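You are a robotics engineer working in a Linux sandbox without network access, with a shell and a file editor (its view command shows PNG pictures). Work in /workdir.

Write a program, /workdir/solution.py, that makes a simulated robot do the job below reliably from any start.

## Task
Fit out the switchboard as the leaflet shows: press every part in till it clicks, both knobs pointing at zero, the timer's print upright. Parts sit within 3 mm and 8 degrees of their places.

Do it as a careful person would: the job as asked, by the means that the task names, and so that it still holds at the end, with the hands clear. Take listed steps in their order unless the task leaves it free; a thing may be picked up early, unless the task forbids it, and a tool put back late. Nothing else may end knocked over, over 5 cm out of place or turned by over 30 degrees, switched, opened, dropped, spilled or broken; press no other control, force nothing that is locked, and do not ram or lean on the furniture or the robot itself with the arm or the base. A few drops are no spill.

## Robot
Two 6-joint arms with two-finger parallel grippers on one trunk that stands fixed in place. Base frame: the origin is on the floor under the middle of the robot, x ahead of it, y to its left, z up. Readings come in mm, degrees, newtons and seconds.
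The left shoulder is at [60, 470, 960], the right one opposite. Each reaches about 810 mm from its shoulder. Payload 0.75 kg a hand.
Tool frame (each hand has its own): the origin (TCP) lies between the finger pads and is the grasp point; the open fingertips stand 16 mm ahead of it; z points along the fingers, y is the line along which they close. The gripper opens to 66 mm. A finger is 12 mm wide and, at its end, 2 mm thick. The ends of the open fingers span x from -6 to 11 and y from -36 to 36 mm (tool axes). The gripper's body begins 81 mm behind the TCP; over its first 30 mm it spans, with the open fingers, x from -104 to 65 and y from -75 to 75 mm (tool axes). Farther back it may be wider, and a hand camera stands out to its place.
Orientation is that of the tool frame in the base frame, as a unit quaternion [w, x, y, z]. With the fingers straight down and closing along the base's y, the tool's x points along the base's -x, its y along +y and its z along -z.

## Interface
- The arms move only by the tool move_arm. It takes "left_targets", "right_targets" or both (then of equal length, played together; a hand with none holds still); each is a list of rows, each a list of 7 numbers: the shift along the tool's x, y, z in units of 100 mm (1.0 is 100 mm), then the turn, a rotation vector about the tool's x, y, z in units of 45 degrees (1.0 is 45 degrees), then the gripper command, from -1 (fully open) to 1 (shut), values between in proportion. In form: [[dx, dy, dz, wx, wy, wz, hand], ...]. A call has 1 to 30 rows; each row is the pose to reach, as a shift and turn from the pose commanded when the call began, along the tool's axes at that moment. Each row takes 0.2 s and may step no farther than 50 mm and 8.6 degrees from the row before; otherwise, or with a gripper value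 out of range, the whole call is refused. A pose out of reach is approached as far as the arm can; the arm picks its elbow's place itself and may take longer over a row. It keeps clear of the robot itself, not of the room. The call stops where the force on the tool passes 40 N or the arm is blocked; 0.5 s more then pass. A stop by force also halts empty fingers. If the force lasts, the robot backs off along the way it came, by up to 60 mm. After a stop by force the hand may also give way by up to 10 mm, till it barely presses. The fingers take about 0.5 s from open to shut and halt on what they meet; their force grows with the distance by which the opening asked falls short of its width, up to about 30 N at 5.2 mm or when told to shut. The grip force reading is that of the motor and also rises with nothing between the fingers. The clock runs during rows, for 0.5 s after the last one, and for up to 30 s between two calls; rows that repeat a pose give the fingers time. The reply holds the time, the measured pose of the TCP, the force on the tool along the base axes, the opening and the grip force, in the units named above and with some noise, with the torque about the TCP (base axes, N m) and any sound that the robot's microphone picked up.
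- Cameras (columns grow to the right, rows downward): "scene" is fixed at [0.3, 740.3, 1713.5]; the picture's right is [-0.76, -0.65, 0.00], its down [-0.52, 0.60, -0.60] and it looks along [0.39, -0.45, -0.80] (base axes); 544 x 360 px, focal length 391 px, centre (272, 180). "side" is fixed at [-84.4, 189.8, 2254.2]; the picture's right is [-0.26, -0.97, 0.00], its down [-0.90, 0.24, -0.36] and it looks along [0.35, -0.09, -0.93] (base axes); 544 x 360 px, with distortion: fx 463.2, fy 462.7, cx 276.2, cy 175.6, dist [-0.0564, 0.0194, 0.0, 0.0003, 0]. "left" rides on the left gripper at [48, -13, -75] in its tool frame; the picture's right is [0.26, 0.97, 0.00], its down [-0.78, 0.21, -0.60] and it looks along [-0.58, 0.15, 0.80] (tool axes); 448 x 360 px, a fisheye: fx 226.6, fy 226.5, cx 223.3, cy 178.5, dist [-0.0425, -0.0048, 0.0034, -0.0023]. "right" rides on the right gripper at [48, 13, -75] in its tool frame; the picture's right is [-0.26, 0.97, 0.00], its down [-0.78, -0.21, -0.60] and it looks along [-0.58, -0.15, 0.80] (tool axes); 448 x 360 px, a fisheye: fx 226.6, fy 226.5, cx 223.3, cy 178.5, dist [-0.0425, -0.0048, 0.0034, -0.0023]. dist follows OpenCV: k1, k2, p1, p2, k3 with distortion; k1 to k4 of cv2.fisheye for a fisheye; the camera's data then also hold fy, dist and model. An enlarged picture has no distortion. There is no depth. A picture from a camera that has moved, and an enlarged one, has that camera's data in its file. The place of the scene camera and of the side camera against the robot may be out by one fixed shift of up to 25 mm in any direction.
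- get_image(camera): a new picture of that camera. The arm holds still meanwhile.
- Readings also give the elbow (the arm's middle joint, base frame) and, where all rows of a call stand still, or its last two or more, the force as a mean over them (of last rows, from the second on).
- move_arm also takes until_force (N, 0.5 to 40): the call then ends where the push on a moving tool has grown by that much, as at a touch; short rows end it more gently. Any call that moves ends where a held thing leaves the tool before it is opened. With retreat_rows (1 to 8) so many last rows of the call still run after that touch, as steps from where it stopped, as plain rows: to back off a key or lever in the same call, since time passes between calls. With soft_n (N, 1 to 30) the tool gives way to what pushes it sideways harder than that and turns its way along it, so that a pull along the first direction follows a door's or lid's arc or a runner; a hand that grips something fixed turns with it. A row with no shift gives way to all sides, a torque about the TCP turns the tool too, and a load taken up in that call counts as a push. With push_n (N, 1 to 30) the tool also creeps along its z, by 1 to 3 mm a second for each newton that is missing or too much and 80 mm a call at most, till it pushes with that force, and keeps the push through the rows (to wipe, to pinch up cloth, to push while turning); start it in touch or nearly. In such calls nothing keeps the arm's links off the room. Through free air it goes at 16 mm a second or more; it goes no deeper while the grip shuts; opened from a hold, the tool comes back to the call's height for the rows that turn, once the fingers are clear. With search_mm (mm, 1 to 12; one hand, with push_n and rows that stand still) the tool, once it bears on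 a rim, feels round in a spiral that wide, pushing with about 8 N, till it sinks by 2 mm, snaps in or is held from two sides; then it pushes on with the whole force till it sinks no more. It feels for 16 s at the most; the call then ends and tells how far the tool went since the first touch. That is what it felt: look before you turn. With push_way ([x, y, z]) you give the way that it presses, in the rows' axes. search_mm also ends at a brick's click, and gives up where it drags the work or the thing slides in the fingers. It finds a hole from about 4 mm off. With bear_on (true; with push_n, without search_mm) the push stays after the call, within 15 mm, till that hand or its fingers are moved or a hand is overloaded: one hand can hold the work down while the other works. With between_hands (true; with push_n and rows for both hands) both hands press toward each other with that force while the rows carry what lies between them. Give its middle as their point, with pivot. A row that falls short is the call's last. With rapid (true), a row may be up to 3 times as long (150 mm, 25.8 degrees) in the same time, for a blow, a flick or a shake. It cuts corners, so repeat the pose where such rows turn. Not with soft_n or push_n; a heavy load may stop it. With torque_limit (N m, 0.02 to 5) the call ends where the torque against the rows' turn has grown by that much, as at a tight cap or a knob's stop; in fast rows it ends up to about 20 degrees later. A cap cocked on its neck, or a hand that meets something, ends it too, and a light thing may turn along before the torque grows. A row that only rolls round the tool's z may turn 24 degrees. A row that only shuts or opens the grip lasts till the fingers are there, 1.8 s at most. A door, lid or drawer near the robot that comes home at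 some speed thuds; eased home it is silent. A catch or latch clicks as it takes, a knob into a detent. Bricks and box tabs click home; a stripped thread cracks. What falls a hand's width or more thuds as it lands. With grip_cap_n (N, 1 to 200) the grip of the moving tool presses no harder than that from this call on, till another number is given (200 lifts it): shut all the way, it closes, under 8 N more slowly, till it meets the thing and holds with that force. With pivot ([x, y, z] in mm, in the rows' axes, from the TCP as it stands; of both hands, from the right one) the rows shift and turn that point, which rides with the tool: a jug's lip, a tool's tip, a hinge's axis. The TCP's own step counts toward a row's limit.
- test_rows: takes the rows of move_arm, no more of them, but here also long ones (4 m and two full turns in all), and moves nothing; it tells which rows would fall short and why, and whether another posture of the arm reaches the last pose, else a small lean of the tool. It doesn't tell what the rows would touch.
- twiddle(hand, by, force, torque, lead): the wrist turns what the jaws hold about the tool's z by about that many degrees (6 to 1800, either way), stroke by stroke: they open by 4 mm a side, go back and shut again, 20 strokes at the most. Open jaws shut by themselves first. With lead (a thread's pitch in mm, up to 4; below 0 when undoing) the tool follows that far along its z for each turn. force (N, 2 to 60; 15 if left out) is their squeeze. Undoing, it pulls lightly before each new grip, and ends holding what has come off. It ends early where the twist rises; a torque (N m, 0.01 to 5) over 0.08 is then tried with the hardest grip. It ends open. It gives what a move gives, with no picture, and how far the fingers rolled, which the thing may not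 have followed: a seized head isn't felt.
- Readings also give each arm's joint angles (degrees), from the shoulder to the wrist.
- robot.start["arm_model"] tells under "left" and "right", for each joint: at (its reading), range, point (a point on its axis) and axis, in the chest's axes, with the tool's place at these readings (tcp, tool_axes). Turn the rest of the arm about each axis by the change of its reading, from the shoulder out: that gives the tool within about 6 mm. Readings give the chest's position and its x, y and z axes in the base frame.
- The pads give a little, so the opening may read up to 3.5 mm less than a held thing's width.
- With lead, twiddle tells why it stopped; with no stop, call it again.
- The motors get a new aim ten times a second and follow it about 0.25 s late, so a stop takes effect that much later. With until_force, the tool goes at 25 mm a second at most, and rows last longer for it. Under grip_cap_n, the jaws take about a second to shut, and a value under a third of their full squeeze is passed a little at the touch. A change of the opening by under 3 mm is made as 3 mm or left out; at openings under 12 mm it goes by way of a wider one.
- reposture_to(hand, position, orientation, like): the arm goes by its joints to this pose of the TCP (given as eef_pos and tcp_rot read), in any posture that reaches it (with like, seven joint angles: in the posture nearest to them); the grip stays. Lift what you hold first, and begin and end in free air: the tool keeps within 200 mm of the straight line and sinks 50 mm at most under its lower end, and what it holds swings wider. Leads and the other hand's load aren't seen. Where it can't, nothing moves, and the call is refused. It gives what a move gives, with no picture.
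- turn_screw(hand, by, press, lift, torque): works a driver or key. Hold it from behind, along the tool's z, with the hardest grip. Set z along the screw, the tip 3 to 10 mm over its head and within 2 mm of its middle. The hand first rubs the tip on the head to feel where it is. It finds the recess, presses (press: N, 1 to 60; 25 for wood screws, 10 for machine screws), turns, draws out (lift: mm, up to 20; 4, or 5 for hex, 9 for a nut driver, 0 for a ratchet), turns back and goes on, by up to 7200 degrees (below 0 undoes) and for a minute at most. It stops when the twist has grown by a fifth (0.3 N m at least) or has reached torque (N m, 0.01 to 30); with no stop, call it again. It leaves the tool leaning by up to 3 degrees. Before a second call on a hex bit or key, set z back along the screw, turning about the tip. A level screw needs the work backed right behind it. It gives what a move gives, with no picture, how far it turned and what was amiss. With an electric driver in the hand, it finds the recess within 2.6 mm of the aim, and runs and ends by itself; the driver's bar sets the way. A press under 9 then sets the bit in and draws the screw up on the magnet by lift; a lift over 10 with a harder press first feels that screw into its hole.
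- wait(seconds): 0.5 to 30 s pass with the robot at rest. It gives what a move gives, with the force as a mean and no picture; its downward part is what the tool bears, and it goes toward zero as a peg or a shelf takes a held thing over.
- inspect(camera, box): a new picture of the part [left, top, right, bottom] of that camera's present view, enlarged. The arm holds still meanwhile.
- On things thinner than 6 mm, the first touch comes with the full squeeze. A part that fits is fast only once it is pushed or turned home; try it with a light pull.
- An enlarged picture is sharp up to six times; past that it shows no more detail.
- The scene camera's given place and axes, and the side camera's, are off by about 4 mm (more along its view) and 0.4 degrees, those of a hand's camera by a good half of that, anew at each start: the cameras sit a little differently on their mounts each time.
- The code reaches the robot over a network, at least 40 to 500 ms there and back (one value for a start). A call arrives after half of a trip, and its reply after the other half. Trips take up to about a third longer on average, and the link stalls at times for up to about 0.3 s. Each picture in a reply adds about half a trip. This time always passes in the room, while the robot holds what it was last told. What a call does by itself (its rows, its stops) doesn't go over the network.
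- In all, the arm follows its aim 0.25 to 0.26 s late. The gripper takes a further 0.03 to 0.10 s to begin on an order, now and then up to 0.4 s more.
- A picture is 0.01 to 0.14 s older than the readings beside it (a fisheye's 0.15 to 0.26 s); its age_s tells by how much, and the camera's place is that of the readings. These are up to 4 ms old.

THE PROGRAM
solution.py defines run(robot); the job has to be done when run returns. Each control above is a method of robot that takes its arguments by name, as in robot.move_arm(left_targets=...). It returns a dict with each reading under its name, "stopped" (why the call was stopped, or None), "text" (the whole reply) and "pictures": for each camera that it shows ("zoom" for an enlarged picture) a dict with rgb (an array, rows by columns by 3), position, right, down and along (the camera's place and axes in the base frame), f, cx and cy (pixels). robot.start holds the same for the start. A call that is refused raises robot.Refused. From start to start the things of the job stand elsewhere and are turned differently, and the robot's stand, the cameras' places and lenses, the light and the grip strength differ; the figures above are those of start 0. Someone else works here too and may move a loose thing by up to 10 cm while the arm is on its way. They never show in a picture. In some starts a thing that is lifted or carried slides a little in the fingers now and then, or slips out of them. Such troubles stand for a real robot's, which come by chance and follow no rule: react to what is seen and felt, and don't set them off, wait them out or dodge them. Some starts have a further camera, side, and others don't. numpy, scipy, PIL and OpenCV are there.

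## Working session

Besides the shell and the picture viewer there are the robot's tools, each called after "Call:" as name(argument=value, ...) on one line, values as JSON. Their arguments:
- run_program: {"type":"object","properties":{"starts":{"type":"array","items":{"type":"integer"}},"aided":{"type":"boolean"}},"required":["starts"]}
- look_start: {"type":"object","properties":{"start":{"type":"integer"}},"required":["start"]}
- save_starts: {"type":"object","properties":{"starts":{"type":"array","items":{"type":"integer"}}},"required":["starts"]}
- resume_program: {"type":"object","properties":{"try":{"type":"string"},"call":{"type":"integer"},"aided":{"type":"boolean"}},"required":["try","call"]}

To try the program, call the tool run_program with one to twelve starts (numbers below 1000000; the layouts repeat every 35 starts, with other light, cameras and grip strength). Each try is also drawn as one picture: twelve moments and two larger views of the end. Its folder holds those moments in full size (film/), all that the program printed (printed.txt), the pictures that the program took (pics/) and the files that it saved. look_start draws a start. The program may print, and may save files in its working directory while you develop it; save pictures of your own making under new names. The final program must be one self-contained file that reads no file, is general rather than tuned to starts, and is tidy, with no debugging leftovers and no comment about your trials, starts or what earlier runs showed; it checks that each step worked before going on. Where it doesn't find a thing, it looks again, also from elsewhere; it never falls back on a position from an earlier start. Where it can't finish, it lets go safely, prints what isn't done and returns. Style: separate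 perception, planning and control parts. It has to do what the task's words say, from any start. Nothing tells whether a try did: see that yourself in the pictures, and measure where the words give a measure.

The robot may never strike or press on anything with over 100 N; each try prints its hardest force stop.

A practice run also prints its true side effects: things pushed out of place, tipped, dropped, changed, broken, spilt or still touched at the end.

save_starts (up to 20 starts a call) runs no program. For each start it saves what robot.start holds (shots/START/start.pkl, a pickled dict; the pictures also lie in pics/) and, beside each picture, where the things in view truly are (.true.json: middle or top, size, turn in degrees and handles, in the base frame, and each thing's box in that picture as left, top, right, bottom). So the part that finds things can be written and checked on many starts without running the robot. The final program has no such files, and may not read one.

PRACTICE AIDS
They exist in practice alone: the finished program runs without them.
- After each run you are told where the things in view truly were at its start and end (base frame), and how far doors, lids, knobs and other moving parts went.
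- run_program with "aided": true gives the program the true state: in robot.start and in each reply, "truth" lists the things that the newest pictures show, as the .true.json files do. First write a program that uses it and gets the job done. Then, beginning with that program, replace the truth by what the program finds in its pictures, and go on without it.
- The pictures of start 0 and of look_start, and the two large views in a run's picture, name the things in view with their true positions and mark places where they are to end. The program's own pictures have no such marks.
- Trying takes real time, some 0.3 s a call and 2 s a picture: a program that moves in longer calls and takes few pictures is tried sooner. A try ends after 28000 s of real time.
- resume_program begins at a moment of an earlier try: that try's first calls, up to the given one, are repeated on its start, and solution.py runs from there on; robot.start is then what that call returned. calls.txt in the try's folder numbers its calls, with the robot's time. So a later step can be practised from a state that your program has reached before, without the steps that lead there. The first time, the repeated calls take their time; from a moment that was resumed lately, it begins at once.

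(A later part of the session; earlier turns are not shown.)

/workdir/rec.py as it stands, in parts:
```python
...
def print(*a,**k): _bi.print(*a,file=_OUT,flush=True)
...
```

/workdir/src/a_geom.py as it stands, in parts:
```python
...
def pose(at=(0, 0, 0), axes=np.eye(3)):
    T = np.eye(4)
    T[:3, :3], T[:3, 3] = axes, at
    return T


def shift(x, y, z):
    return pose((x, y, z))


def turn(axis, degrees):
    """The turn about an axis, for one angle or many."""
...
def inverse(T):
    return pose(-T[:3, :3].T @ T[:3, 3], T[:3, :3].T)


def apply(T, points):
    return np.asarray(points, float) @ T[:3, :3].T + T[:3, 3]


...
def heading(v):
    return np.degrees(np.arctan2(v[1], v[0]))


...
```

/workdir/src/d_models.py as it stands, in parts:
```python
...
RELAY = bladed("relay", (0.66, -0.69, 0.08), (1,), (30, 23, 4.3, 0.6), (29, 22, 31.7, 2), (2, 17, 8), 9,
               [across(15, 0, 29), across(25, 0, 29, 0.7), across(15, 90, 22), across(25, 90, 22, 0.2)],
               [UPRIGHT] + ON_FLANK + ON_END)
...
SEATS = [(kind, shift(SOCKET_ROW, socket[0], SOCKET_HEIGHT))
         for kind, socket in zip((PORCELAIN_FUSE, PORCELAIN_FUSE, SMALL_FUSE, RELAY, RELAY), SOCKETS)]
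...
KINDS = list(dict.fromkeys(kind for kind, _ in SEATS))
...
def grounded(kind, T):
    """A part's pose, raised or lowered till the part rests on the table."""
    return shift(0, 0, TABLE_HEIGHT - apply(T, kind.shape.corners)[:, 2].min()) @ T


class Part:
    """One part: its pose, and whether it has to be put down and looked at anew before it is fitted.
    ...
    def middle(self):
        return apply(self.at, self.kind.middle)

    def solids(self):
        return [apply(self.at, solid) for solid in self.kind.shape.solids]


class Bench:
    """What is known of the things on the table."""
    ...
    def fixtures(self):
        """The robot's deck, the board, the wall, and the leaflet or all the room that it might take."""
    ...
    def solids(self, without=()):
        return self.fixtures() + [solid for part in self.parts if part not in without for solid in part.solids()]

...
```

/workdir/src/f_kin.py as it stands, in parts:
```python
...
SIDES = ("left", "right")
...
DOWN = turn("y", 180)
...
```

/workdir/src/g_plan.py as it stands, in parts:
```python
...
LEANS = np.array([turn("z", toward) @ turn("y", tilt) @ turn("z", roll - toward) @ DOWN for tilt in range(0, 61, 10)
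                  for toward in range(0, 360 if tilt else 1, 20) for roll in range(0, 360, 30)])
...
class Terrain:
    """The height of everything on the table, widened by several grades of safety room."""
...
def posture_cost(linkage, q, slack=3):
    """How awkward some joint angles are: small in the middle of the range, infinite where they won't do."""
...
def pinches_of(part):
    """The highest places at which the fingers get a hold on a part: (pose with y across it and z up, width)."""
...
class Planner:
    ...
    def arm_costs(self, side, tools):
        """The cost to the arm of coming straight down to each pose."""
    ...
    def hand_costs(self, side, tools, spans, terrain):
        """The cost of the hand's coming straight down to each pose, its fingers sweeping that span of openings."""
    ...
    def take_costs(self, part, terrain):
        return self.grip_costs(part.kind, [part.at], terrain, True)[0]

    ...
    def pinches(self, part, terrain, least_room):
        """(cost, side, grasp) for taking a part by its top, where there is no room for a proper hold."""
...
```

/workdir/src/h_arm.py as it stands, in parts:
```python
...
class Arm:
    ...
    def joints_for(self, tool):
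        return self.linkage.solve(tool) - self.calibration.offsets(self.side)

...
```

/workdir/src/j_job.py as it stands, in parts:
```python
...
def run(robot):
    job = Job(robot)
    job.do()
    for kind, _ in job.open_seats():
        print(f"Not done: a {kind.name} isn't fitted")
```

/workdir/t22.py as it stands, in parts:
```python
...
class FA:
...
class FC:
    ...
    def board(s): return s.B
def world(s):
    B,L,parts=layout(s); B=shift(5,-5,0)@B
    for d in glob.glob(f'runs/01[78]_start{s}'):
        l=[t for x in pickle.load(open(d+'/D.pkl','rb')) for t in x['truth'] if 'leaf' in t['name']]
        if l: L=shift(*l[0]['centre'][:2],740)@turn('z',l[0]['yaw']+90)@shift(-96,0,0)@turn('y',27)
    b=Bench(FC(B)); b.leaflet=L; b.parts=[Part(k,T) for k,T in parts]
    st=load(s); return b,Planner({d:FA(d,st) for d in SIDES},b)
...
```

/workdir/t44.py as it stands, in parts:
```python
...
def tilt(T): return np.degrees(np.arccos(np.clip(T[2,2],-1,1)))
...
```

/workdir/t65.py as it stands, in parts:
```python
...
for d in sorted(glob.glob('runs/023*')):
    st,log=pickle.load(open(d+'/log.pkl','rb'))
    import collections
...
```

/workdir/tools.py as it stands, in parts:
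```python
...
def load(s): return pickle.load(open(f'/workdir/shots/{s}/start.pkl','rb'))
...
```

```bash
cd /workdir && cat src/f_kin.py; cat t12.py | head -40; ls *.py | tr '\n' ' '
```

```text
# ======================================================================================
# The arms: kinematics, the gripper's shape and the calibration against the board.
# ======================================================================================

SIDES = ("left", "right")
UPPER_ARM, FOREARM, HAND_LENGTH = (59.55, 300.0), 300.0, 199.7
FULL_OPENING = 66.0
DOWN = turn("y", 180)
# The +y finger of a shut gripper in slices: z, x from, x to, y from, y to
FINGER = ((16, -2.5, 7.5, 0, 1.5), (-39, -17.5, 22.5, 3, 25), (-56, -24, 33, 4, 27), (-85, -24, 33, 4, 27))
# Rail, wrist, camera housing and hand camera: x, y and z ranges
GRIPPER_BODY = (((-30, 25), (-76, 76), (-115, -81)), ((-38, 38), (-35, 35), (-230, -115)),
                ((-113, -56), (-26, 26), (-148, -98)), ((40, 66), (-26, 26), (-90, -66)))


class Linkage:
    """Kinematics of one arm."""

    def __init__(self, model, chest):
        turning = [i for i, axis in enumerate(model["axis"]) if np.linalg.norm(axis) > 0.5]
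        self.turning = turning
        self.limits = np.array(model["range"])[turning]
        self.shoulder = np.array(model["point"][1]) + chest
        self.sense = np.sign(model["axis"][0][2])

    def frames(self, q):
        """The pose of each joint (its axis: z, y, y, z, y, z) and at last that of the tool."""
        s, q = self.sense, np.asarray(q).T
        links = (pose(self.shoulder) @ turn("z", s * q[0]), turn("y", q[1]),
                 shift(UPPER_ARM[0], 0, UPPER_ARM[1]) @ turn("y", q[2]),
                 shift(0, 0, FOREARM) @ turn("z", s * q[3]), turn("y", q[4]), turn("z", s * q[5]),
                 shift(0, 0, HAND_LENGTH))
        return list(itertools.accumulate(links, np.matmul))

    def forward(self, q):
        return self.frames(q)[-1]

    def jacobian(self, q, point=None):
        """Shift (mm) and turn (degrees) of a point that rides on the tool, per degree of each joint."""
        *joints, tool = self.frames(q)
        axes = np.array([T[:3, 1] if i in (1, 2, 4) else self.sense * T[:3, 2] for i, T in enumerate(joints)])
        levers = (tool[:3, 3] if point is None else point) - np.array([T[:3, 3] for T in joints])
        return np.r_[np.radians(np.cross(axes, levers)).T, axes.T]

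    def solve(self, tool):
        """The joint angles for one pose or many, elbow up and wrist bent forward; NaN where it is too far."""
        wrist = tool[..., :3, 3] - HAND_LENGTH * tool[..., :3, 2] - self.shoulder
        upper, crank = np.hypot(*UPPER_ARM), np.arctan2(*UPPER_ARM)
        cos = ((wrist ** 2).sum(-1) - upper ** 2 - FOREARM ** 2) / (2 * upper * FOREARM)
        bend = np.arccos(np.where(abs(cos) < 1, cos, np.nan))
        waist = np.arctan2(wrist[..., 1], wrist[..., 0])
        shoulder = (np.arctan2(np.hypot(wrist[..., 0], wrist[..., 1]), wrist[..., 2]) - crank
                    - np.arctan2(FOREARM * np.sin(bend), upper + FOREARM * cos))
        pitch = shoulder + bend + crank
        along = np.stack([np.cos(waist) * np.sin(pitch), np.sin(waist) * np.sin(pitch), np.cos(pitch)], -1)
        across = np.stack([-np.sin(waist), np.cos(waist), 0 * waist], -1)
        M = np.stack([np.cross(across, along), across, along], -2) @ tool[..., :3, :3]
        return np.degrees(np.stack([self.sense * waist, shoulder, bend + crank,
                                    self.sense * np.arctan2(M[..., 1, 2], M[..., 0, 2]),
                                    np.arccos(np.clip(M[..., 2, 2], -1, 1)),
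                                    self.sense * np.arctan2(M[..., 2, 1], -M[..., 2, 0])], -1))

    def elbow(self, q):
        waist, shoulder = np.radians(self.sense * q[..., 0]), np.radians(q[..., 1]) + np.arctan2(*UPPER_ARM)
        return self.shoulder + np.hypot(*UPPER_ARM) * np.stack(
            [np.cos(waist) * np.sin(shoulder), np.sin(waist) * np.sin(shoulder), np.cos(shoulder)], -1)

    def sharpen(self, q, tool):
        """Coarsely read joint angles, brought in line with the finer reading of the tool's pose."""
        for _ in range(2):
            now = self.forward(q)
            miss = np.r_[tool[:3, 3] - now[:3, 3], pose_step(tool @ inverse(now))[3:]]
            J = self.jacobian(q)
            q = q + np.linalg.solve(J.T @ J + 0.02 * np.eye(6), J.T @ miss)
        return q


def finger_corners(opening, side):
    return np.array([(x, side * (opening / 2 + y), z) for z, *span in FINGER
                     for x in span[:2] for y in span[2:]])


def finger_cover(mount, opening, grow=2.0):
    """A test for the points (camera's axes) that the gripper hides from its own camera."""
    hulls = [ConvexHull(finger_corners(opening, side)).equations for side in (-1, 1)]
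    eye = mount[:3, 3]

    def covered(points):
        points = apply(mount, points)
        hidden = points[:, 2] < -70
        for planes in hulls:
            closing = (points - eye) @ planes[:, :3].T
            at = -(planes[:, :3] @ eye + planes[:, 3] - grow) / np.where(abs(closing) < 1e-9, 1e-9, closing)
            near, far = np.where(closing < 0, at, -1).max(1), np.where(closing > 0, at, 9).min(1)
            hidden |= (near < far) & (near < 1) & (far > 0)
        return hidden

    return covered


class Calibration:
    """Joint offsets, hand-camera mounts and the board's pose, from all sightings of the board."""

    ARM_SLACK = np.array([1, 0.6, 0.6, 4, 3, 4, 2.5, 2.5, 4, 0.3, 0.3, 0.3])
    NOISE = np.diag([0.35, 0.35, 0.35, 0.13, 0.13, 0.1]) ** 2

    def __init__(self, linkages, mounts, board):
        self.linkages, self.given_mounts = linkages, mounts
        self.slack = np.r_[200, 200, 15, 30, self.ARM_SLACK, self.ARM_SLACK]
        self.prior = np.r_[board[:2, 3], TABLE_HEIGHT + BOARD_SIZE[2], heading(board[:2, 0]), np.zeros(24)]
        self.values = self.prior.copy()
        self.sightings = []

    def _arm(self, side, values=None):
        at = 4 + 12 * SIDES.index(side)
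        return (self.values if values is None else values)[at:at + 12]

    def board(self, values=None):
        values = self.values if values is None else values
        return pose(values[:3]) @ turn("z", values[3])

    def offsets(self, side):
        return self._arm(side)[:6]

    def mount(self, side, values=None):
        return self.given_mounts[side] @ step_pose(self._arm(side, values)[6:])

    def camera(self, side, q, values=None):
        return self.linkages[side].forward(q + self._arm(side, values)[:6]) @ self.mount(side, values)

    def _miss(self, values, side, q, seen_at, whiten):
        expected = inverse(self.camera(side, q, values)) @ self.board(values)
        return whiten @ pose_step(inverse(seen_at) @ expected)

    def add(self, side, q, seen_at, spread):
        """Take in the board's pose as a hand's camera saw it, with that pose's covariance."""
        eye = inverse(seen_at)[:3, 3]
        about_eye = np.eye(6)
        about_eye[:3, 3:] = np.radians(np.cross(eye, np.eye(3))).T
        whiten = np.linalg.inv(np.linalg.cholesky(spread + about_eye @ self.NOISE @ about_eye.T))
        self.sightings.append((side, q, seen_at, whiten))
        for _ in range(3):
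            normal = np.diag(1 / self.slack ** 2)
            rhs = normal @ (self.prior - self.values)
            for sighting in self.sightings:
                miss = self._miss(self.values, *sighting)
                J = np.zeros((6, len(self.values)))
                first = 4 + 12 * SIDES.index(sighting[0])
                for i in (*range(4), *range(first, first + 12)):
                    J[:, i] = (self._miss(self.values + 0.01 * np.eye(28)[i], *sighting) - miss) / 0.01
                weight = 1 / (1 + miss @ miss / 30) if sighting is not self.sightings[-1] or _ else 1.0
                normal += weight * J.T @ J
                rhs -= weight * J.T @ miss
            self.values = self.values + np.linalg.solve(normal, rhs)


from dev import *
import time
Bs=pickle.load(open('boards.pkl','rb'))
class FA:
    def __init__(s,side,st): s.linkage=Linkage(st['arm_model'][side],np.array([0,0,st['chest position'][2]]))
    def joints_for(s,t): return s.linkage.solve(t)
def kind_of(n): return [k for k in KINDS if k.name in n.replace('lamp ','')][0]
def true_pose(t):
    k=kind_of(t['name'])
    if t['tilt']>45: A=turn('z',t['yaw']+(90 if k is TIMER else 270))@turn('x',-90)
    else: A=turn('z',t['yaw']+90)
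    return k,resting(k,*t['centre'][:2],A)
def leaflet_things(T):
    return [(Shape([((0,0,z+12.5),(2,420,25),.1) for z in range(0,297,25)]),T)]
def layout(s):
    t=truth(s); c=[Bs[k] for k in Bs if k[0]==s]
    good=[Bs[k] for k in Bs if k[0]==s and k[1] in('side','scene') and Bs[k][1]>.45]
    b=max(good or c,key=lambda x:x[1])[0]; B=shift(*np.round((b[:2,3]-[5,-3])/50)*50,780)
    l=[x for x in t if 'leaf' in x['name']]
    L=(shift(*l[0]['centre'][:2],740)@turn('z',l[0]['yaw']+90) if l else shift(B[0,3]+290,B[1,3],740))@shift(-96,0,0)@turn('y',27)
    return B,L,[true_pose(x) for x in t if 'leaf' not in x['name']]
if __name__=='__main__':
  for s in range(35):
    st=load(s); P=Planner({d:FA(d,st) for d in SIDES}); B,L,parts=layout(s); out=[]; done=[]; t0=time.time()
    for kind,seat in SEATS:
        p=[p for p in parts if p[0] is kind][0]; parts=[x for x in parts if x is not p]
        terr=Terrain([apply(T,x) for sh,T in [(BOARD,B)]+[(k.shape,T) for k,T in parts+done] for x in sh.solids]+leaflet_solids(L))
        picks=P.options(kind,[p[1]],terr,True)
        goals=[B@seat@turn('z',a) for a in range(0,360,kind.period or 15)]
        puts=P.options(kind,goals,terr,False)
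        best={}
        for c,side,g,_ in puts: best.setdefault((side,g),c)
        d=[(c+best[side,g],side) for c,side,g,_ in picks if (side,g) in best]
        out.append('%4.1f%s'%(min(d)[0],min(d)[1][0]) if d else '%2s>%-2s'%(''.join(sorted({x[1][0] for x in picks})),''.join(sorted({x[1][0] for x in puts}))))
        done.append((kind,B@seat))
    print('%2d'%s,np.round(B[:2,3]),*out,'%.1fs'%(time.time()-t0),flush=True)
dd.py dev.py ed.py edit1.py edit2.py edit3.py exp1.py exp2.py exp3.py exp4.py exp5.py exp6.py exp7.py exp8.py exp_lib.py hl.py ins.py kin.py lg.py mkheld.py probe_lib.py rec.py sh2.py sheet.py solution.py t1.py t10.py t11.py t12.py t13.py t14.py t2.py t20.py t21.py t22.py t23.py t24.py t25.py t26.py t3.py t30.py t31.py t32.py t4.py t40.py t41.py t42.py t43.py t44.py t45.py t46.py t5.py t50.py t51.py t6.py t60.py t61.py t62.py t63.py t64.py t65.py t66.py t7.py t8.py t9.py tl.py tools.py trk.py 
```

```bash
cd /workdir && python3 sh2.py 025_20:9 && cat sh2.py
```

```text
import sys
from tools import *
ims=[]
for a in sys.argv[1:]:
    r,ns=a.split(':'); d=glob.glob('runs/'+r.replace('_','_start'))[-1]
    ims+=[rd(f'{d}/d{int(n):03d}.jpg') for n in ns.split(',')]
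montage(ims,min(4,len(ims)),'v/a.png',1 if len(ims)<=12 else .75)
```

View /workdir/v/a.png

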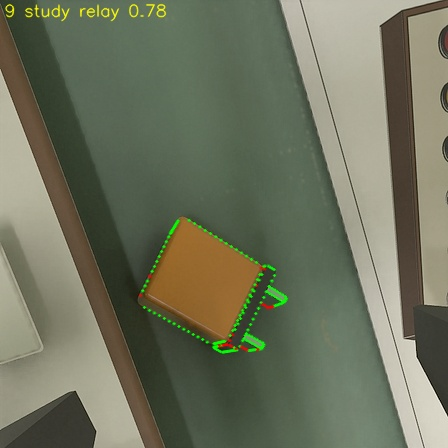

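```bash
cd /workdir && cat > t70.py <<'E'
from t22 import *
def state(run,upto=1e9):
    d=glob.glob('runs/'+run.replace('_','_start'))[-1]; D=pickle.load(open(d+'/D.pkl','rb')); st=pickle.load(open(d+'/log.pkl','rb'))[0]
    D=[x for x in D if x['n']<=upto]; b=Bench(FC(D[-1]['B'])); b.leaflet=D[-1]['L']
    for x in D:
        if x['name'].startswith('study') and float(x['name'].split()[-1])>.55:
            k=[k for k in KINDS if k.name in x['name']][0]; p=Part(k,grounded(k,x['T'][0]))
            b.parts=[o for o in b.parts if np.linalg.norm(o.middle-p.middle)>20]+[p]
    return b,Planner({s:FA(s,st) for s in SIDES},b)
if __name__=='__main__':
    b,P=state('025_20',13); p=[p for p in b.parts if p.kind is RELAY and p.middle[1]>-50][0]
    print(b.board[:3,3],b.leaflet[:3,3],p.at,{s:a.linkage.shoulder for s,a in P.arms.items()})
    T=Terrain(b.solids([p])); print(np.isfinite(P.take_costs(p,T)).sum())
    for r in (2,-3): print(r,len(P.pinches(p,T,r)))
    print([ (np.round(h[:3,3]),round(heading(h[:2,1])),w) for h,w in pinches_of(p)])
    # which leans reach at all
    for s in SIDES:
        tools=pose(p.middle+[0,0,5])@LEANS@shift(0,0,-12)
        c=P.arm_costs(s,tools); ok=np.isfinite(c); tilt=np.degrees(np.arccos(-LEANS[:,2,2])); print(s,ok.sum(),tilt[ok].min())
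        h=P.hand_costs(s,tools,np.zeros((len(tools),2)),T); print(np.isfinite(h).sum())
        print(sorted({(int(round(t)),int(round(heading(l[:2,2])))) for t,l in zip(tilt[ok],LEANS[ok])}))
        ok=np.isfinite(h); print(sorted({(int(round(t)),int(round(heading(l[:2,2])))) for t,l in zip(tilt[ok],LEANS[ok])}))
E
python3 t70.py
```

```text
[457.03 -61.18 781.21] [669.08 -99.81 743.28] [[  0.72   0.01  -0.69 614.89]
 [  0.69  -0.02   0.72 -12.04]
 [ -0.01  -1.    -0.02 751.91]
 [  0.     0.     0.     1.  ]] {'left': array([ 60. , 470. , 960.2]), 'right': array([  60. , -470. ,  960.2])}
0
2 0
-3 0
[(array([599.,   5., 759.]), 44, np.float64(28.75)), (array([602.,   2., 759.]), 44, np.float64(28.75)), (array([605.,  -1., 760.]), 44, np.float64(28.75)), (array([607.,  -4., 760.]), 44, np.float64(28.75)), (array([592.,  12., 758.]), 44, np.float64(28.75)), (array([595.,   9., 758.]), 44, np.float64(28.75)), (array([598.,   6., 759.]), 44, np.float64(28.75)), (array([601.,   3., 759.]), 44, np.float64(28.75)), (array([603.,   0., 759.]), 44, np.float64(28.75)), (array([600.,  -2., 759.]), 134, np.float64(35.75)), (array([602.,   1., 759.]), 134, np.float64(35.75)), (array([605.,   4., 759.]), 134, np.float64(35.75)), (array([608.,   7., 759.]), 134, np.float64(35.75)), (array([599.,  -2., 759.]), 134, np.float64(35.75)), (array([602.,   0., 759.]), 134, np.float64(35.75)), (array([603.,   2., 759.]), 134, np.float64(35.75)), (array([606.,   5., 759.]), 134, np.float64(35.75))]
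left 11 59.999999999999986
0
[(60, -60)]
[]
right 44 49.999999999999986
0
[(50, 20), (50, 60), (60, 20), (60, 60)]
[]
```

```bash
cd /workdir && cat > t71.py <<'E'
from t70 import *
b,P=state('025_20',13); p=[p for p in b.parts if p.kind is RELAY and p.middle[1]>-50][0]
print(p.middle); a=P.arms['right']; print(a.linkage.limits.T)
for tilt in (30,35,40,45,50,60,70):
  for h in (20,40,50,60,70,80):
    t=pose(p.middle+[0,0,5])@turn('z',h)@turn('y',-tilt)@DOWN@shift(0,0,-12)
    q=a.joints_for(t); print(tilt,h,t[:3,2],q,posture_cost(a.linkage,q[None]))
E
python3 t71.py
```

```text
[605.24  -1.9  751.59]
[[-175. -104.    2. -175. -105. -175.]
 [ 175.   70.  178.  175.  126.  175.]]
30 20 [ 0.47  0.17 -0.87] [44.09   nan   nan   nan   nan   nan] [inf]
30 40 [ 0.38  0.32 -0.87] [40.76   nan   nan   nan   nan   nan] [inf]
30 50 [ 0.32  0.38 -0.87] [39.04   nan   nan   nan   nan   nan] [inf]
30 60 [ 0.25  0.43 -0.87] [37.4  nan  nan  nan  nan  nan] [inf]
30 70 [ 0.17  0.47 -0.87] [35.91   nan   nan   nan   nan   nan] [inf]
30 80 [ 0.09  0.49 -0.87] [34.63   nan   nan   nan   nan   nan] [inf]
35 20 [ 0.54  0.2  -0.82] [44.69   nan   nan   nan   nan   nan] [inf]
35 40 [ 0.44  0.37 -0.82] [40.78 72.5  29.74 -0.66 42.76  1.12] [inf]
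35 50 [ 0.37  0.44 -0.82] [ 38.76  73.69  27.32   9.12  44.87 -15.74] [inf]
35 60 [ 0.29  0.5  -0.82] [36.84   nan   nan   nan   nan   nan] [inf]
35 70 [ 0.2   0.54 -0.82] [35.1  nan  nan  nan  nan  nan] [inf]
35 80 [ 0.1   0.56 -0.82] [33.62   nan   nan   nan   nan   nan] [inf]
40 20 [ 0.6   0.22 -0.77] [ 45.29  71.85  33.28 -25.04  40.45  39.46] [inf]
40 40 [ 0.49  0.41 -0.77] [40.8  67.56 42.09 -1.01 30.36  1.49] [inf]
40 50 [ 0.41  0.49 -0.77] [ 38.48  68.35  40.47  13.82  32.51 -20.59] [inf]
40 60 [ 0.32  0.56 -0.77] [ 36.28  71.25  34.51  24.12  39.25 -37.73] [inf]
40 70 [ 0.22  0.6  -0.77] [ 34.3   79.92  16.85  28.21  52.51 -46.91] [inf]
40 80 [ 0.11  0.63 -0.77] [32.64   nan   nan   nan   nan   nan] [inf]
45 20 [ 0.66  0.24 -0.71] [ 45.86  68.59  42.5  -35.6   31.99  50.19] [inf]
45 40 [ 0.54  0.45 -0.71] [40.82 64.99 50.01 -1.69 20.01  2.16] [1.73]
45 50 [ 0.45  0.54 -0.71] [ 38.21  65.68  48.57  21.85  22.85 -28.68] [1.7]
45 60 [ 0.35  0.61 -0.71] [ 35.74  68.12  43.48  34.67  30.72 -48.42] [inf]
45 70 [ 0.24  0.66 -0.71] [ 33.53  73.29  32.8   38.85  42.07 -58.47] [inf]
45 80 [ 0.12  0.7  -0.71] [31.7  nan  nan  nan  nan  nan] [inf]
50 20 [ 0.72  0.26 -0.64] [ 46.41  66.98  48.71 -50.4   26.24  65.02] [1.91]
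50 40 [ 0.59  0.49 -0.64] [40.84 63.62 55.83 -3.49 10.57  3.97] [inf]
50 50 [ 0.49  0.59 -0.64] [ 37.95  64.27  54.44  38.12  15.02 -44.98] [2.19]
50 60 [ 0.38  0.66 -0.64] [ 35.22  66.54  49.63  49.93  24.81 -63.7 ] [1.87]
50 70 [ 0.26  0.72 -0.64] [ 32.81  71.05  40.19  50.76  36.72 -70.47] [inf]
50 80 [ 0.13  0.75 -0.64] [ 30.81  84.78  12.02  45.04  55.02 -66.52] [inf]
60 20 [ 0.81  0.3  -0.5 ] [ 47.39  66.5   56.36 -89.6   23.48 104.09] [2.26]
60 40 [ 0.66  0.56 -0.5 ] [  40.87   63.31   63.4  -173.58    6.74  174.06] [inf]
60 50 [ 0.56  0.66 -0.5 ] [  37.48   63.93   62.01  115.95   12.06 -122.8 ] [inf]
60 60 [ 0.43  0.75 -0.5 ] [  34.29   66.09   57.25   91.71   22.08 -105.38] [2.29]
60 70 [ 0.3   0.81 -0.5 ] [ 31.51  70.21  48.33  77.91  33.45 -97.28] [inf]
60 80 [ 0.15  0.85 -0.5 ] [ 29.25  78.23  31.38  66.82  46.85 -89.42] [inf]
70 20 [ 0.88  0.32 -0.34] [  48.15   68.6    59.52 -118.67   30.35  132.73] [inf]
70 40 [ 0.72  0.6  -0.34] [  40.89   65.45   66.8  -177.78   22.26  178.25] [inf]
70 50 [ 0.6   0.72 -0.34] [  37.1    66.07   65.35  149.04   24.05 -155.76] [3.38]
70 60 [ 0.47  0.81 -0.34] [  33.57   68.2    60.43  121.69   29.44 -134.98] [inf]
70 70 [ 0.32  0.88 -0.34] [  30.51   72.27   51.29  100.97   37.5  -119.48] [inf]
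70 80 [ 0.16  0.93 -0.34] [  28.06   80.02   34.51   84.54   48.01 -105.47] [inf]
```

```bash
cd /workdir && cat > t72.py <<'E'
from t70 import *
for s in range(int(sys.argv[1]),35,2):
    b,P=world(s); out=[]
    fitted=[x for k,seat in SEATS for x in Part(k,b.board@seat).solids()]
    for p in b.parts:
        T=Terrain(b.solids([p])); c=P.take_costs(p,T).min()
        if c>6:
            c2=P.take_costs(p,Terrain(b.fixtures())).min()
            pi=P.pinches(p,T,2); pj=P.pinches(p,T,-3) if not pi else []
            out.append('%s %s rel %s take %.1f alone %.1f pinch %s / %s'%(p.kind.name,np.round(p.middle[:2]),np.round(apply(inverse(b.board),p.middle)[:2]),c,c2,pi and '%.1f w%.0f'%(pi[0][0],pi[0][2].width),pj and '%.1f'%pj[0][0]))
    for o in out: print(s,np.round(b.board[:2,3]),o,flush=True)
E
(python3 t72.py 0 > o0.txt &  python3 t72.py 1 > o1.txt; wait); sort -n o0.txt o1.txt
```

```text
1 [455.  45.] green lens [633. 160.] rel [178. 115.] take inf alone inf pinch 1.7 w22 / []
1 [455.  45.] knob [ 640. -113.] rel [ 185. -158.] take inf alone inf pinch 6.3 w25 / []
6 [455. -55.] yellow lens [703. 133.] rel [248. 188.] take inf alone inf pinch [] / 9.6
7 [ 455. -155.] yellow lens [598.  12.] rel [143. 167.] take inf alone inf pinch [] / 7.5
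8 [455. -55.] yellow lens [599. -80.] rel [144. -25.] take inf alone inf pinch 2.9 w22 / []
13 [ 455. -155.] red lens [608. -84.] rel [153.  71.] take inf alone inf pinch 2.6 w22 / []
15 [ 505. -155.] porcelain fuse [645.  52.] rel [140. 207.] take inf alone inf pinch 4.8 w58 / []
17 [455. -55.] relay [ 628. -242.] rel [ 173. -187.] take inf alone inf pinch 0.6 w29 / []
18 [505.  -5.] porcelain fuse [655. 147.] rel [150. 152.] take inf alone inf pinch 2.1 w28 / []
19 [455.  45.] knob [613. -81.] rel [ 158. -126.] take inf alone inf pinch 1.2 w25 / []
20 [455. -55.] relay [602.   7.] rel [147.  62.] take inf alone inf pinch [] / 13.8
21 [455.  45.] green lens [610.  57.] rel [155.  12.] take inf alone inf pinch 3.5 w22 / []
26 [455.  45.] relay [627. -41.] rel [172. -86.] take inf alone inf pinch 4.1 w28 / []
27 [505.  -5.] relay [ 668. -132.] rel [ 163. -127.] take inf alone inf pinch 2.1 w29 / []
32 [405.  95.] relay [537.  15.] rel [132. -80.] take inf alone inf pinch 3.9 w36 / []
33 [ 455. -155.] knob [ 744. -353.] rel [ 289. -198.] take inf alone inf pinch [] / []
```

Call:
run_program(starts=[6,17,21,26,27,32,33], aided=true)

```text
start 6: the program ran to its end; ended at 950 s after 596 calls; force stops 0; side effects: none; picture: runs/026_start6/film.png
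truly, at the start (base frame, mm): porcelain fuse middle [486.0, 209.0, 752.0], turned 49.0 degrees; porcelain fuse middle [446.0, 309.0, 752.0], turned -119.0 degrees; small fuse middle [322.0, 283.0, 750.0], turned 58.0 degrees; relay middle [609.0, -455.0, 751.0], turned 0.0 degrees; relay middle [454.0, -319.0, 751.0], turned 87.0 degrees; timer middle [324.0, -313.0, 762.0], turned 53.0 degrees; red lamp lens middle [417.0, 233.0, 750.0], turned -155.0 degrees; yellow lamp lens middle [703.0, 133.0, 750.0], turned 166.0 degrees; green lamp lens middle [585.0, 356.0, 750.0], turned 52.0 degrees; heat knob middle [547.0, -285.0, 750.0], turned 179.0 degrees; heat knob middle [436.0, -404.0, 750.0], turned -107.0 degrees
truly, at the end (base frame, mm): porcelain fuse middle [510.0, 21.0, 802.0], turned 90.0 degrees; porcelain fuse middle [510.0, 81.0, 802.0], turned 90.0 degrees; small fuse middle [510.0, -39.0, 802.0], turned 90.0 degrees; relay middle [510.0, -144.0, 808.0], turned -90.0 degrees; relay middle [510.0, -95.0, 808.0], turned -90.0 degrees; timer middle [410.0, -180.0, 811.0], turned -90.0 degrees; red lamp lens middle [405.0, 80.0, 795.0], turned -65.0 degrees; yellow lamp lens middle [405.0, 32.0, 795.0], turned -91.0 degrees; green lamp lens middle [405.0, -16.0, 795.0], turned -38.0 degrees; heat knob middle [405.0, -123.0, 793.0], turned -90.0 degrees; heat knob middle [405.0, -67.0, 793.0], turned -90.0 degrees
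truly, parts that move: light switch rocker turns from -7 (shut) to 7 (open) degrees: 7 at the start, 7 to 7 on the way, 7 at the end

start 17: the program ran to its end; ended at 968 s after 579 calls; force stops 0; side effects: none; picture: runs/026_start17/film.png
truly, at the start (base frame, mm): porcelain fuse middle [341.0, 231.0, 752.0], turned 89.0 degrees; porcelain fuse middle [456.0, 205.0, 752.0], turned 142.0 degrees; small fuse middle [383.0, 340.0, 750.0], turned 161.0 degrees; relay middle [628.0, -242.0, 751.0], turned -22.0 degrees; relay middle [566.0, -248.0, 751.0], turned 154.0 degrees; timer middle [346.0, -276.0, 762.0], turned -141.0 degrees; red lamp lens middle [502.0, 280.0, 750.0], turned 87.0 degrees; yellow lamp lens middle [538.0, 334.0, 750.0], turned 167.0 degrees; green lamp lens middle [321.0, 175.0, 750.0], turned 68.0 degrees; heat knob middle [523.0, -325.0, 750.0], turned 136.0 degrees; heat knob middle [508.0, -413.0, 750.0], turned 51.0 degrees
truly, at the end (base frame, mm): porcelain fuse middle [510.0, 80.0, 803.0], turned 90.0 degrees; porcelain fuse middle [510.0, 20.0, 802.0], turned 90.0 degrees; small fuse middle [510.0, -40.0, 802.0], turned 90.0 degrees; relay middle [510.0, -95.0, 808.0], turned -90.0 degrees; relay middle [510.0, -144.0, 808.0], turned -90.0 degrees; timer middle [410.0, -180.0, 811.0], turned -90.0 degrees; red lamp lens middle [405.0, 80.0, 795.0], turned 57.0 degrees; yellow lamp lens middle [405.0, 32.0, 795.0], turned 122.0 degrees; green lamp lens middle [405.0, -16.0, 795.0], turned 172.0 degrees; heat knob middle [405.0, -123.0, 793.0], turned -90.0 degrees; heat knob middle [405.0, -67.0, 793.0], turned -90.0 degrees

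start 21: the program ran to its end; ended at 900 s after 553 calls; force stops 0; side effects: none; picture: runs/026_start21/film.png
truly, at the start (base frame, mm): porcelain fuse middle [660.0, 373.0, 752.0], turned -12.0 degrees; porcelain fuse middle [300.0, 355.0, 752.0], turned 157.0 degrees; small fuse middle [298.0, 106.0, 750.0], turned 14.0 degrees; relay middle [293.0, -55.0, 751.0], turned -49.0 degrees; relay middle [533.0, -333.0, 751.0], turned 0.0 degrees; timer middle [380.0, -247.0, 762.0], turned -25.0 degrees; red lamp lens middle [374.0, 280.0, 750.0], turned 8.0 degrees; yellow lamp lens middle [480.0, 282.0, 750.0], turned 47.0 degrees; green lamp lens middle [610.0, 57.0, 750.0], turned -78.0 degrees; heat knob middle [466.0, -184.0, 750.0], turned 166.0 degrees; heat knob middle [534.0, -192.0, 750.0], turned 157.0 degrees
truly, at the end (base frame, mm): porcelain fuse middle [510.0, 120.0, 803.0], turned 90.0 degrees; porcelain fuse middle [510.0, 180.0, 802.0], turned 90.0 degrees; small fuse middle [510.0, 60.0, 802.0], turned 90.0 degrees; relay middle [510.0, -44.0, 808.0], turned -90.0 degrees; relay middle [510.0, 5.0, 808.0], turned -90.0 degrees; timer middle [410.0, -80.0, 811.0], turned -90.0 degrees; red lamp lens middle [405.0, 180.0, 795.0], turned -97.0 degrees; yellow lamp lens middle [405.0, 132.0, 795.0], turned 31.0 degrees; green lamp lens middle [610.0, 57.0, 750.0], turned -78.0 degrees; heat knob middle [405.0, -23.0, 793.0], turned -90.0 degrees; heat knob middle [405.0, 33.0, 793.0], turned -90.0 degrees

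start 26: the program ran to its end; ended at 874 s after 585 calls; force stops 0; side effects: none; picture: runs/026_start26/film.png
truly, at the start (base frame, mm): porcelain fuse middle [433.0, 325.0, 752.0], turned 57.0 degrees; porcelain fuse middle [312.0, 198.0, 752.0], turned -130.0 degrees; small fuse middle [588.0, 337.0, 750.0], turned 170.0 degrees; relay middle [627.0, -41.0, 751.0], turned -99.0 degrees; relay middle [436.0, -349.0, 751.0], turned 131.0 degrees; timer middle [359.0, -260.0, 762.0], turned -93.0 degrees; red lamp lens middle [380.0, 257.0, 750.0], turned -115.0 degrees; yellow lamp lens middle [607.0, 203.0, 750.0], turned -125.0 degrees; green lamp lens middle [393.0, 391.0, 750.0], turned 107.0 degrees; heat knob middle [418.0, -178.0, 750.0], turned 148.0 degrees; heat knob middle [480.0, -253.0, 750.0], turned -138.0 degrees
truly, at the end (base frame, mm): porcelain fuse middle [510.0, 180.0, 802.0], turned 90.0 degrees; porcelain fuse middle [510.0, 121.0, 802.0], turned 91.0 degrees; small fuse middle [510.0, 61.0, 802.0], turned 90.0 degrees; relay middle [510.0, 5.0, 808.0], turned -89.0 degrees; relay middle [510.0, -45.0, 808.0], turned -89.0 degrees; timer middle [410.0, -80.0, 811.0], turned -89.0 degrees; red lamp lens middle [405.0, 180.0, 795.0], turned 19.0 degrees; yellow lamp lens middle [405.0, 132.0, 795.0], turned 129.0 degrees; green lamp lens middle [405.0, 84.0, 795.0], turned -163.0 degrees; heat knob middle [405.0, -23.0, 793.0], turned -90.0 degrees; heat knob middle [405.0, 33.0, 793.0], turned -90.0 degrees

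start 27: the program ran to its end; ended at 523 s after 329 calls; force stops 0; side effects: none; picture: runs/026_start27/film.png
truly, at the start (base frame, mm): porcelain fuse middle [439.0, 314.0, 752.0], turned -4.0 degrees; porcelain fuse middle [634.0, 300.0, 752.0], turned 101.0 degrees; small fuse middle [588.0, 201.0, 750.0], turned 137.0 degrees; relay middle [668.0, -132.0, 751.0], turned -10.0 degrees; relay middle [429.0, -395.0, 751.0], turned -30.0 degrees; timer middle [351.0, -254.0, 762.0], turned -174.0 degrees; red lamp lens middle [392.0, 209.0, 750.0], turned 55.0 degrees; yellow lamp lens middle [370.0, 406.0, 750.0], turned -104.0 degrees; green lamp lens middle [536.0, 339.0, 750.0], turned -154.0 degrees; heat knob middle [437.0, -315.0, 750.0], turned -119.0 degrees; heat knob middle [640.0, -375.0, 750.0], turned -9.0 degrees
truly, at the end (base frame, mm): porcelain fuse middle [560.0, 70.0, 803.0], turned 90.0 degrees; porcelain fuse middle [560.0, 130.0, 802.0], turned 90.0 degrees; small fuse middle [560.0, 10.0, 802.0], turned 90.0 degrees; relay middle [560.0, -45.0, 808.0], turned -89.0 degrees; relay middle [560.0, -95.0, 809.0], turned -90.0 degrees; timer middle [460.0, -130.0, 811.0], turned 180.0 degrees; red lamp lens middle [392.0, 209.0, 750.0], turned 55.0 degrees; yellow lamp lens middle [370.0, 406.0, 750.0], turned -104.0 degrees; green lamp lens middle [536.0, 339.0, 750.0], turned -154.0 degrees; heat knob middle [437.0, -315.0, 750.0], turned -119.0 degrees; heat knob middle [640.0, -375.0, 750.0], turned -9.0 degrees; switchboard leaflet middle [828.0, -50.0, 873.0], turned -89.0 degrees
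CRASH btful, "cost %.1f" % move.cost, "width %.0f" % move.grasp.width, "z", move.grasp.tool[:3, 2], "t=%d" % _CLOCK[0])  #DBG
                                                                                      ~~~~~~~~~~~^~~~~~~~~~~~~~~
TypeError: can't multiply sequence by non-int of type 'numpy.bool'

start 32: the program ran to its end; ended at 1094 s after 666 calls; force stops 0; side effects: none; picture: runs/026_start32/film.png
truly, at the start (base frame, mm): porcelain fuse middle [296.0, 441.0, 752.0], turned -149.0 degrees; porcelain fuse middle [498.0, 434.0, 752.0], turned -52.0 degrees; small fuse middle [347.0, 361.0, 750.0], turned 50.0 degrees; relay middle [537.0, 15.0, 751.0], turned -110.0 degrees; relay middle [385.0, -182.0, 751.0], turned -12.0 degrees; timer middle [382.0, -285.0, 762.0], turned 23.0 degrees; red lamp lens middle [586.0, 229.0, 750.0], turned -141.0 degrees; yellow lamp lens middle [372.0, 435.0, 750.0], turned -13.0 degrees; green lamp lens middle [536.0, 311.0, 750.0], turned -66.0 degrees; heat knob middle [461.0, -193.0, 750.0], turned 129.0 degrees; heat knob middle [504.0, -307.0, 750.0], turned -84.0 degrees; switchboard leaflet middle [719.0, 114.0, 873.0], turned -91.0 degrees
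truly, at the end (base frame, mm): porcelain fuse middle [460.0, 170.0, 802.0], turned 90.0 degrees; porcelain fuse middle [460.0, 230.0, 802.0], turned 90.0 degrees; small fuse middle [460.0, 111.0, 802.0], turned 90.0 degrees; relay middle [460.0, 6.0, 808.0], turned -90.0 degrees; relay middle [460.0, 57.0, 809.0], turned -90.0 degrees; timer middle [360.0, -30.0, 811.0], turned -90.0 degrees; red lamp lens middle [355.0, 230.0, 795.0], turned 32.0 degrees; yellow lamp lens middle [355.0, 182.0, 795.0], turned 17.0 degrees; green lamp lens middle [355.0, 134.0, 795.0], turned -112.0 degrees; heat knob middle [355.0, 27.0, 793.0], turned -90.0 degrees; heat knob middle [355.0, 83.0, 793.0], turned -90.0 degrees
truly, parts that move: light switch rocker turns from -7 (shut) to 7 (open) degrees: 7 at the start, 7 to 7 on the way, 7 at the end

start 33: the program ran to its end; ended at 1117 s after 659 calls; force stops 0; side effects: none; picture: runs/026_start33/film.png
truly, at the start (base frame, mm): porcelain fuse middle [346.0, 242.0, 752.0], turned 30.0 degrees; porcelain fuse middle [585.0, 130.0, 752.0], turned -136.0 degrees; small fuse middle [561.0, 228.0, 750.0], turned 12.0 degrees; relay middle [706.0, -448.0, 751.0], turned 99.0 degrees; relay middle [320.0, -428.0, 751.0], turned 27.0 degrees; timer middle [519.0, -452.0, 762.0], turned -150.0 degrees; red lamp lens middle [508.0, 203.0, 750.0], turned 94.0 degrees; yellow lamp lens middle [297.0, 135.0, 750.0], turned -145.0 degrees; green lamp lens middle [600.0, -268.0, 750.0], turned 83.0 degrees; heat knob middle [608.0, -345.0, 750.0], turned -130.0 degrees; heat knob middle [744.0, -353.0, 750.0], turned 98.0 degrees
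truly, at the end (base frame, mm): porcelain fuse middle [510.0, -20.0, 802.0], turned 90.0 degrees; porcelain fuse middle [510.0, -80.0, 802.0], turned -90.0 degrees; small fuse middle [510.0, -140.0, 802.0], turned -90.0 degrees; relay middle [510.0, -245.0, 808.0], turned -90.0 degrees; relay middle [509.0, -195.0, 809.0], turned -90.0 degrees; timer middle [410.0, -280.0, 811.0], turned -90.0 degrees; red lamp lens middle [405.0, -20.0, 795.0], turned 18.0 degrees; yellow lamp lens middle [405.0, -68.0, 795.0], turned -42.0 degrees; green lamp lens middle [405.0, -116.0, 795.0], turned 69.0 degrees; heat knob middle [405.0, -167.0, 793.0], turned -90.0 degrees; heat knob middle [405.0, -223.0, 793.0], turned -90.0 degrees
```

```bash
cd /workdir && python3 ins.py 026 | grep "TROUBLE\|PRESS\|POP\|s1\|s2\||.*|" | cut -c1-240; echo; grep -n "timer" runs/026_start27/out.txt | cut -c1-170; grep -n -A40 "== timer" runs/026_start27/out.txt | cut -c1-150 | head -50; grep -n "green\|rough" runs/026_start21/out.txt | cut -c1-170;  grep -n "rough" runs/026_start*/out.txt | cut -c1-170
```

```text
026_17 relay r w29 s1 {#39 2.6/1}
026_26 porcel l w28 s1 {#23 1.8/1}
026_32 relay l w36 s1 TROUBLE<the fingers didn't shut on>
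026_32 relay l w36 s1 TROUBLE<the fingers didn't shut on>
026_32 porcel l w58 s1 {#28 2.7/6}
026_32 relay r w29 s0 TROUBLE<the hand doesn't get to th>
026_32 timer r w45 s1 TROUBLE<something is in the way c4>
026_33 porcel r w58 s0 TROUBLE<the part isn't where it wa>
026_33 knob r w28 s0 TROUBLE<the part isn't held as it >
026_33 knob r w28 s1 {#102 0.7/156} TROUBLE<the part lies wrongly in t>
026_6 timer r w45 s1 {#55 1.6/0}
026_6 yellow l w23 s0 TROUBLE<the hand doesn't get to th>
026_6 yellow l w23 s0 {#74 1.5/1} TROUBLE<the part lies wrongly in t>

11:[6 c66]  study timer left [440.2 308.8 762.5] 0.18 err [ 94.  566.2   4.2] tilt 89/90 False
12:[7 c69]  study timer right [ 353.  -258.8  762.5] 0.74 err [-4.2 -4.8 -0.1] tilt 89/90 False
13:[8 c72]  study timer right [ 346.8 -258.8  762.9] 0.74 err [-5.3 -5.6 -1.6] tilt 89/90 True
136:== timer right stops 0   cost 2.3 width 45 z [ 0.8  0.  -0.6] t=478
136:== timer right stops 0   cost 2.3 width 45 z [ 0.8  0.  -0.6] t=478
137-[47 c296]    see 0.80 [ 0.8  0.4 -1.6] 0.8 err [-4.4 -5.3 -1.1] tilt 89/90
138-    at pick [-0.6 -0.4  0.1] [-2.   0.   2.9]
139-    width 44.0 45
140-[48 c304]    held 44.0 0.81 [-0.  -0.5  0.1 -0.2 -0.7  0.1]
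141-[49 c306]    held 44.0 0.89 [0. 0. 0. 0. 0. 0.]
142-[50 c308]    held 44.0 0.78 [0. 0. 0. 0. 0. 0.]
143-[51 c312]    held 44.0 0.71 [0. 0. 0. 0. 0. 0.]
144-    board 0.68 [-1.1  0.4  0.2  0.1  0.2  0. ]
145-    over [-1.6  0.6  2.8]
146-    down [-0.4 -0.2 -2. ] [-2.3 -2.3  2.3]
147-    rub -1.2 0.0 1.5 [-0.3  0.4 -3.8] [ 2.3 -5.9  3. ]
148-    trial 5/0 [-0.8  0.  -8.7] [2.1 0.6 4.2]
149-[52 c320]    held 44.0 0.68 [0. 0. 0. 0. 0. 0.]
150-    stands [-0.5 -0.1  1.9 -0.2  0.2  0. ]
151-    push 12 [0.6 0.8 0.8] [-2.1 -3.6 16.3]
152-    push 16 [0.8 1.  0.4] [-4.  -4.4 21.3]
153-    push 20 [ 0.3  1.1 -0.4] [-2.8 -4.  23.9]
154-    push 23 [ 0.5  1.3 -0.6] [-4.8 -4.3 27.9]
155-    board 0.53 [-1.   0.2  0.5 -0.1  0.2 -0. ]
156-[53 c329]    seat 0.80 [  0.4   0.4  -0.    0.7  -0.8 -90.1]
157-Traceback (most recent call last):
158-  File "solution.py", line 2262, in run
159-    try: _run(R)
160-         ~~~~^^^
161-  File "solution.py", line 2213, in run
162-    job.do()
163-    ~~~~~~^^
164-  File "solution.py", line 2207, in do
165-    self.persist(12, self.advance, kind, seat)
166-    ~~~~~~~~~~~~^^^^^^^^^^^^^^^^^^^^^^^^^^^^^^
167-  File "solution.py", line 2200, in persist
168-    return not all(self.attempt(step, *arguments) for _ in range(tries))
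169-               ~~~^^^^^^^^^^^^^^^^^^^^^^^^^^^^^^^^^^^^^^^^^^^^^^^^^^^^^^
170-  File "solution.py", line 2200, in <genexpr>
171-    return not all(self.attempt(step, *arguments) for _ in range(tries))
172-                   ~~~~~~~~~~~~^^^^^^^^^^^^^^^^^^
173-  File "solution.py", line 2146, in attempt
174-    return step(*arguments)
175-  File "solution.py", line 2195, in advance
176-    self.perform(move)
13:[8 c70]  study green lens left [614.9  48.7 751.5] 0.80 err [ 4.8 -8.1  0.9] tilt 0/0 True
264:Not done: a green lens isn't fitted
runs/026_start26/out.txt:19:== relay right stops 1 rough  cost 7.7 width 29 z [-0.2  0.8 -0.6] t=172
runs/026_start27/out.txt:19:== relay right stops 1 rough  cost 4.1 width 29 z [-0.1  0.8  0.6] t=160
runs/026_start27/out.txt:179:    print("==", part.kind.name, move.side, "stops", move.stops, "rough" * move.rough, "doubtful" * part.doubtful, "cost %.1f" % move.cost, "w
runs/026_start32/out.txt:19:== relay left stops 1 rough  cost 8.9 width 36 z [-0.4  0.9  0.1] t=157
runs/026_start32/out.txt:25:== relay left stops 1 rough  cost 9.9 width 36 z [-0.4  0.9  0.1] t=201
runs/026_start32/out.txt:31:== relay right stops 1 rough  cost 10.1 width 36 z [-0.2  0.9 -0.3] t=252
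```

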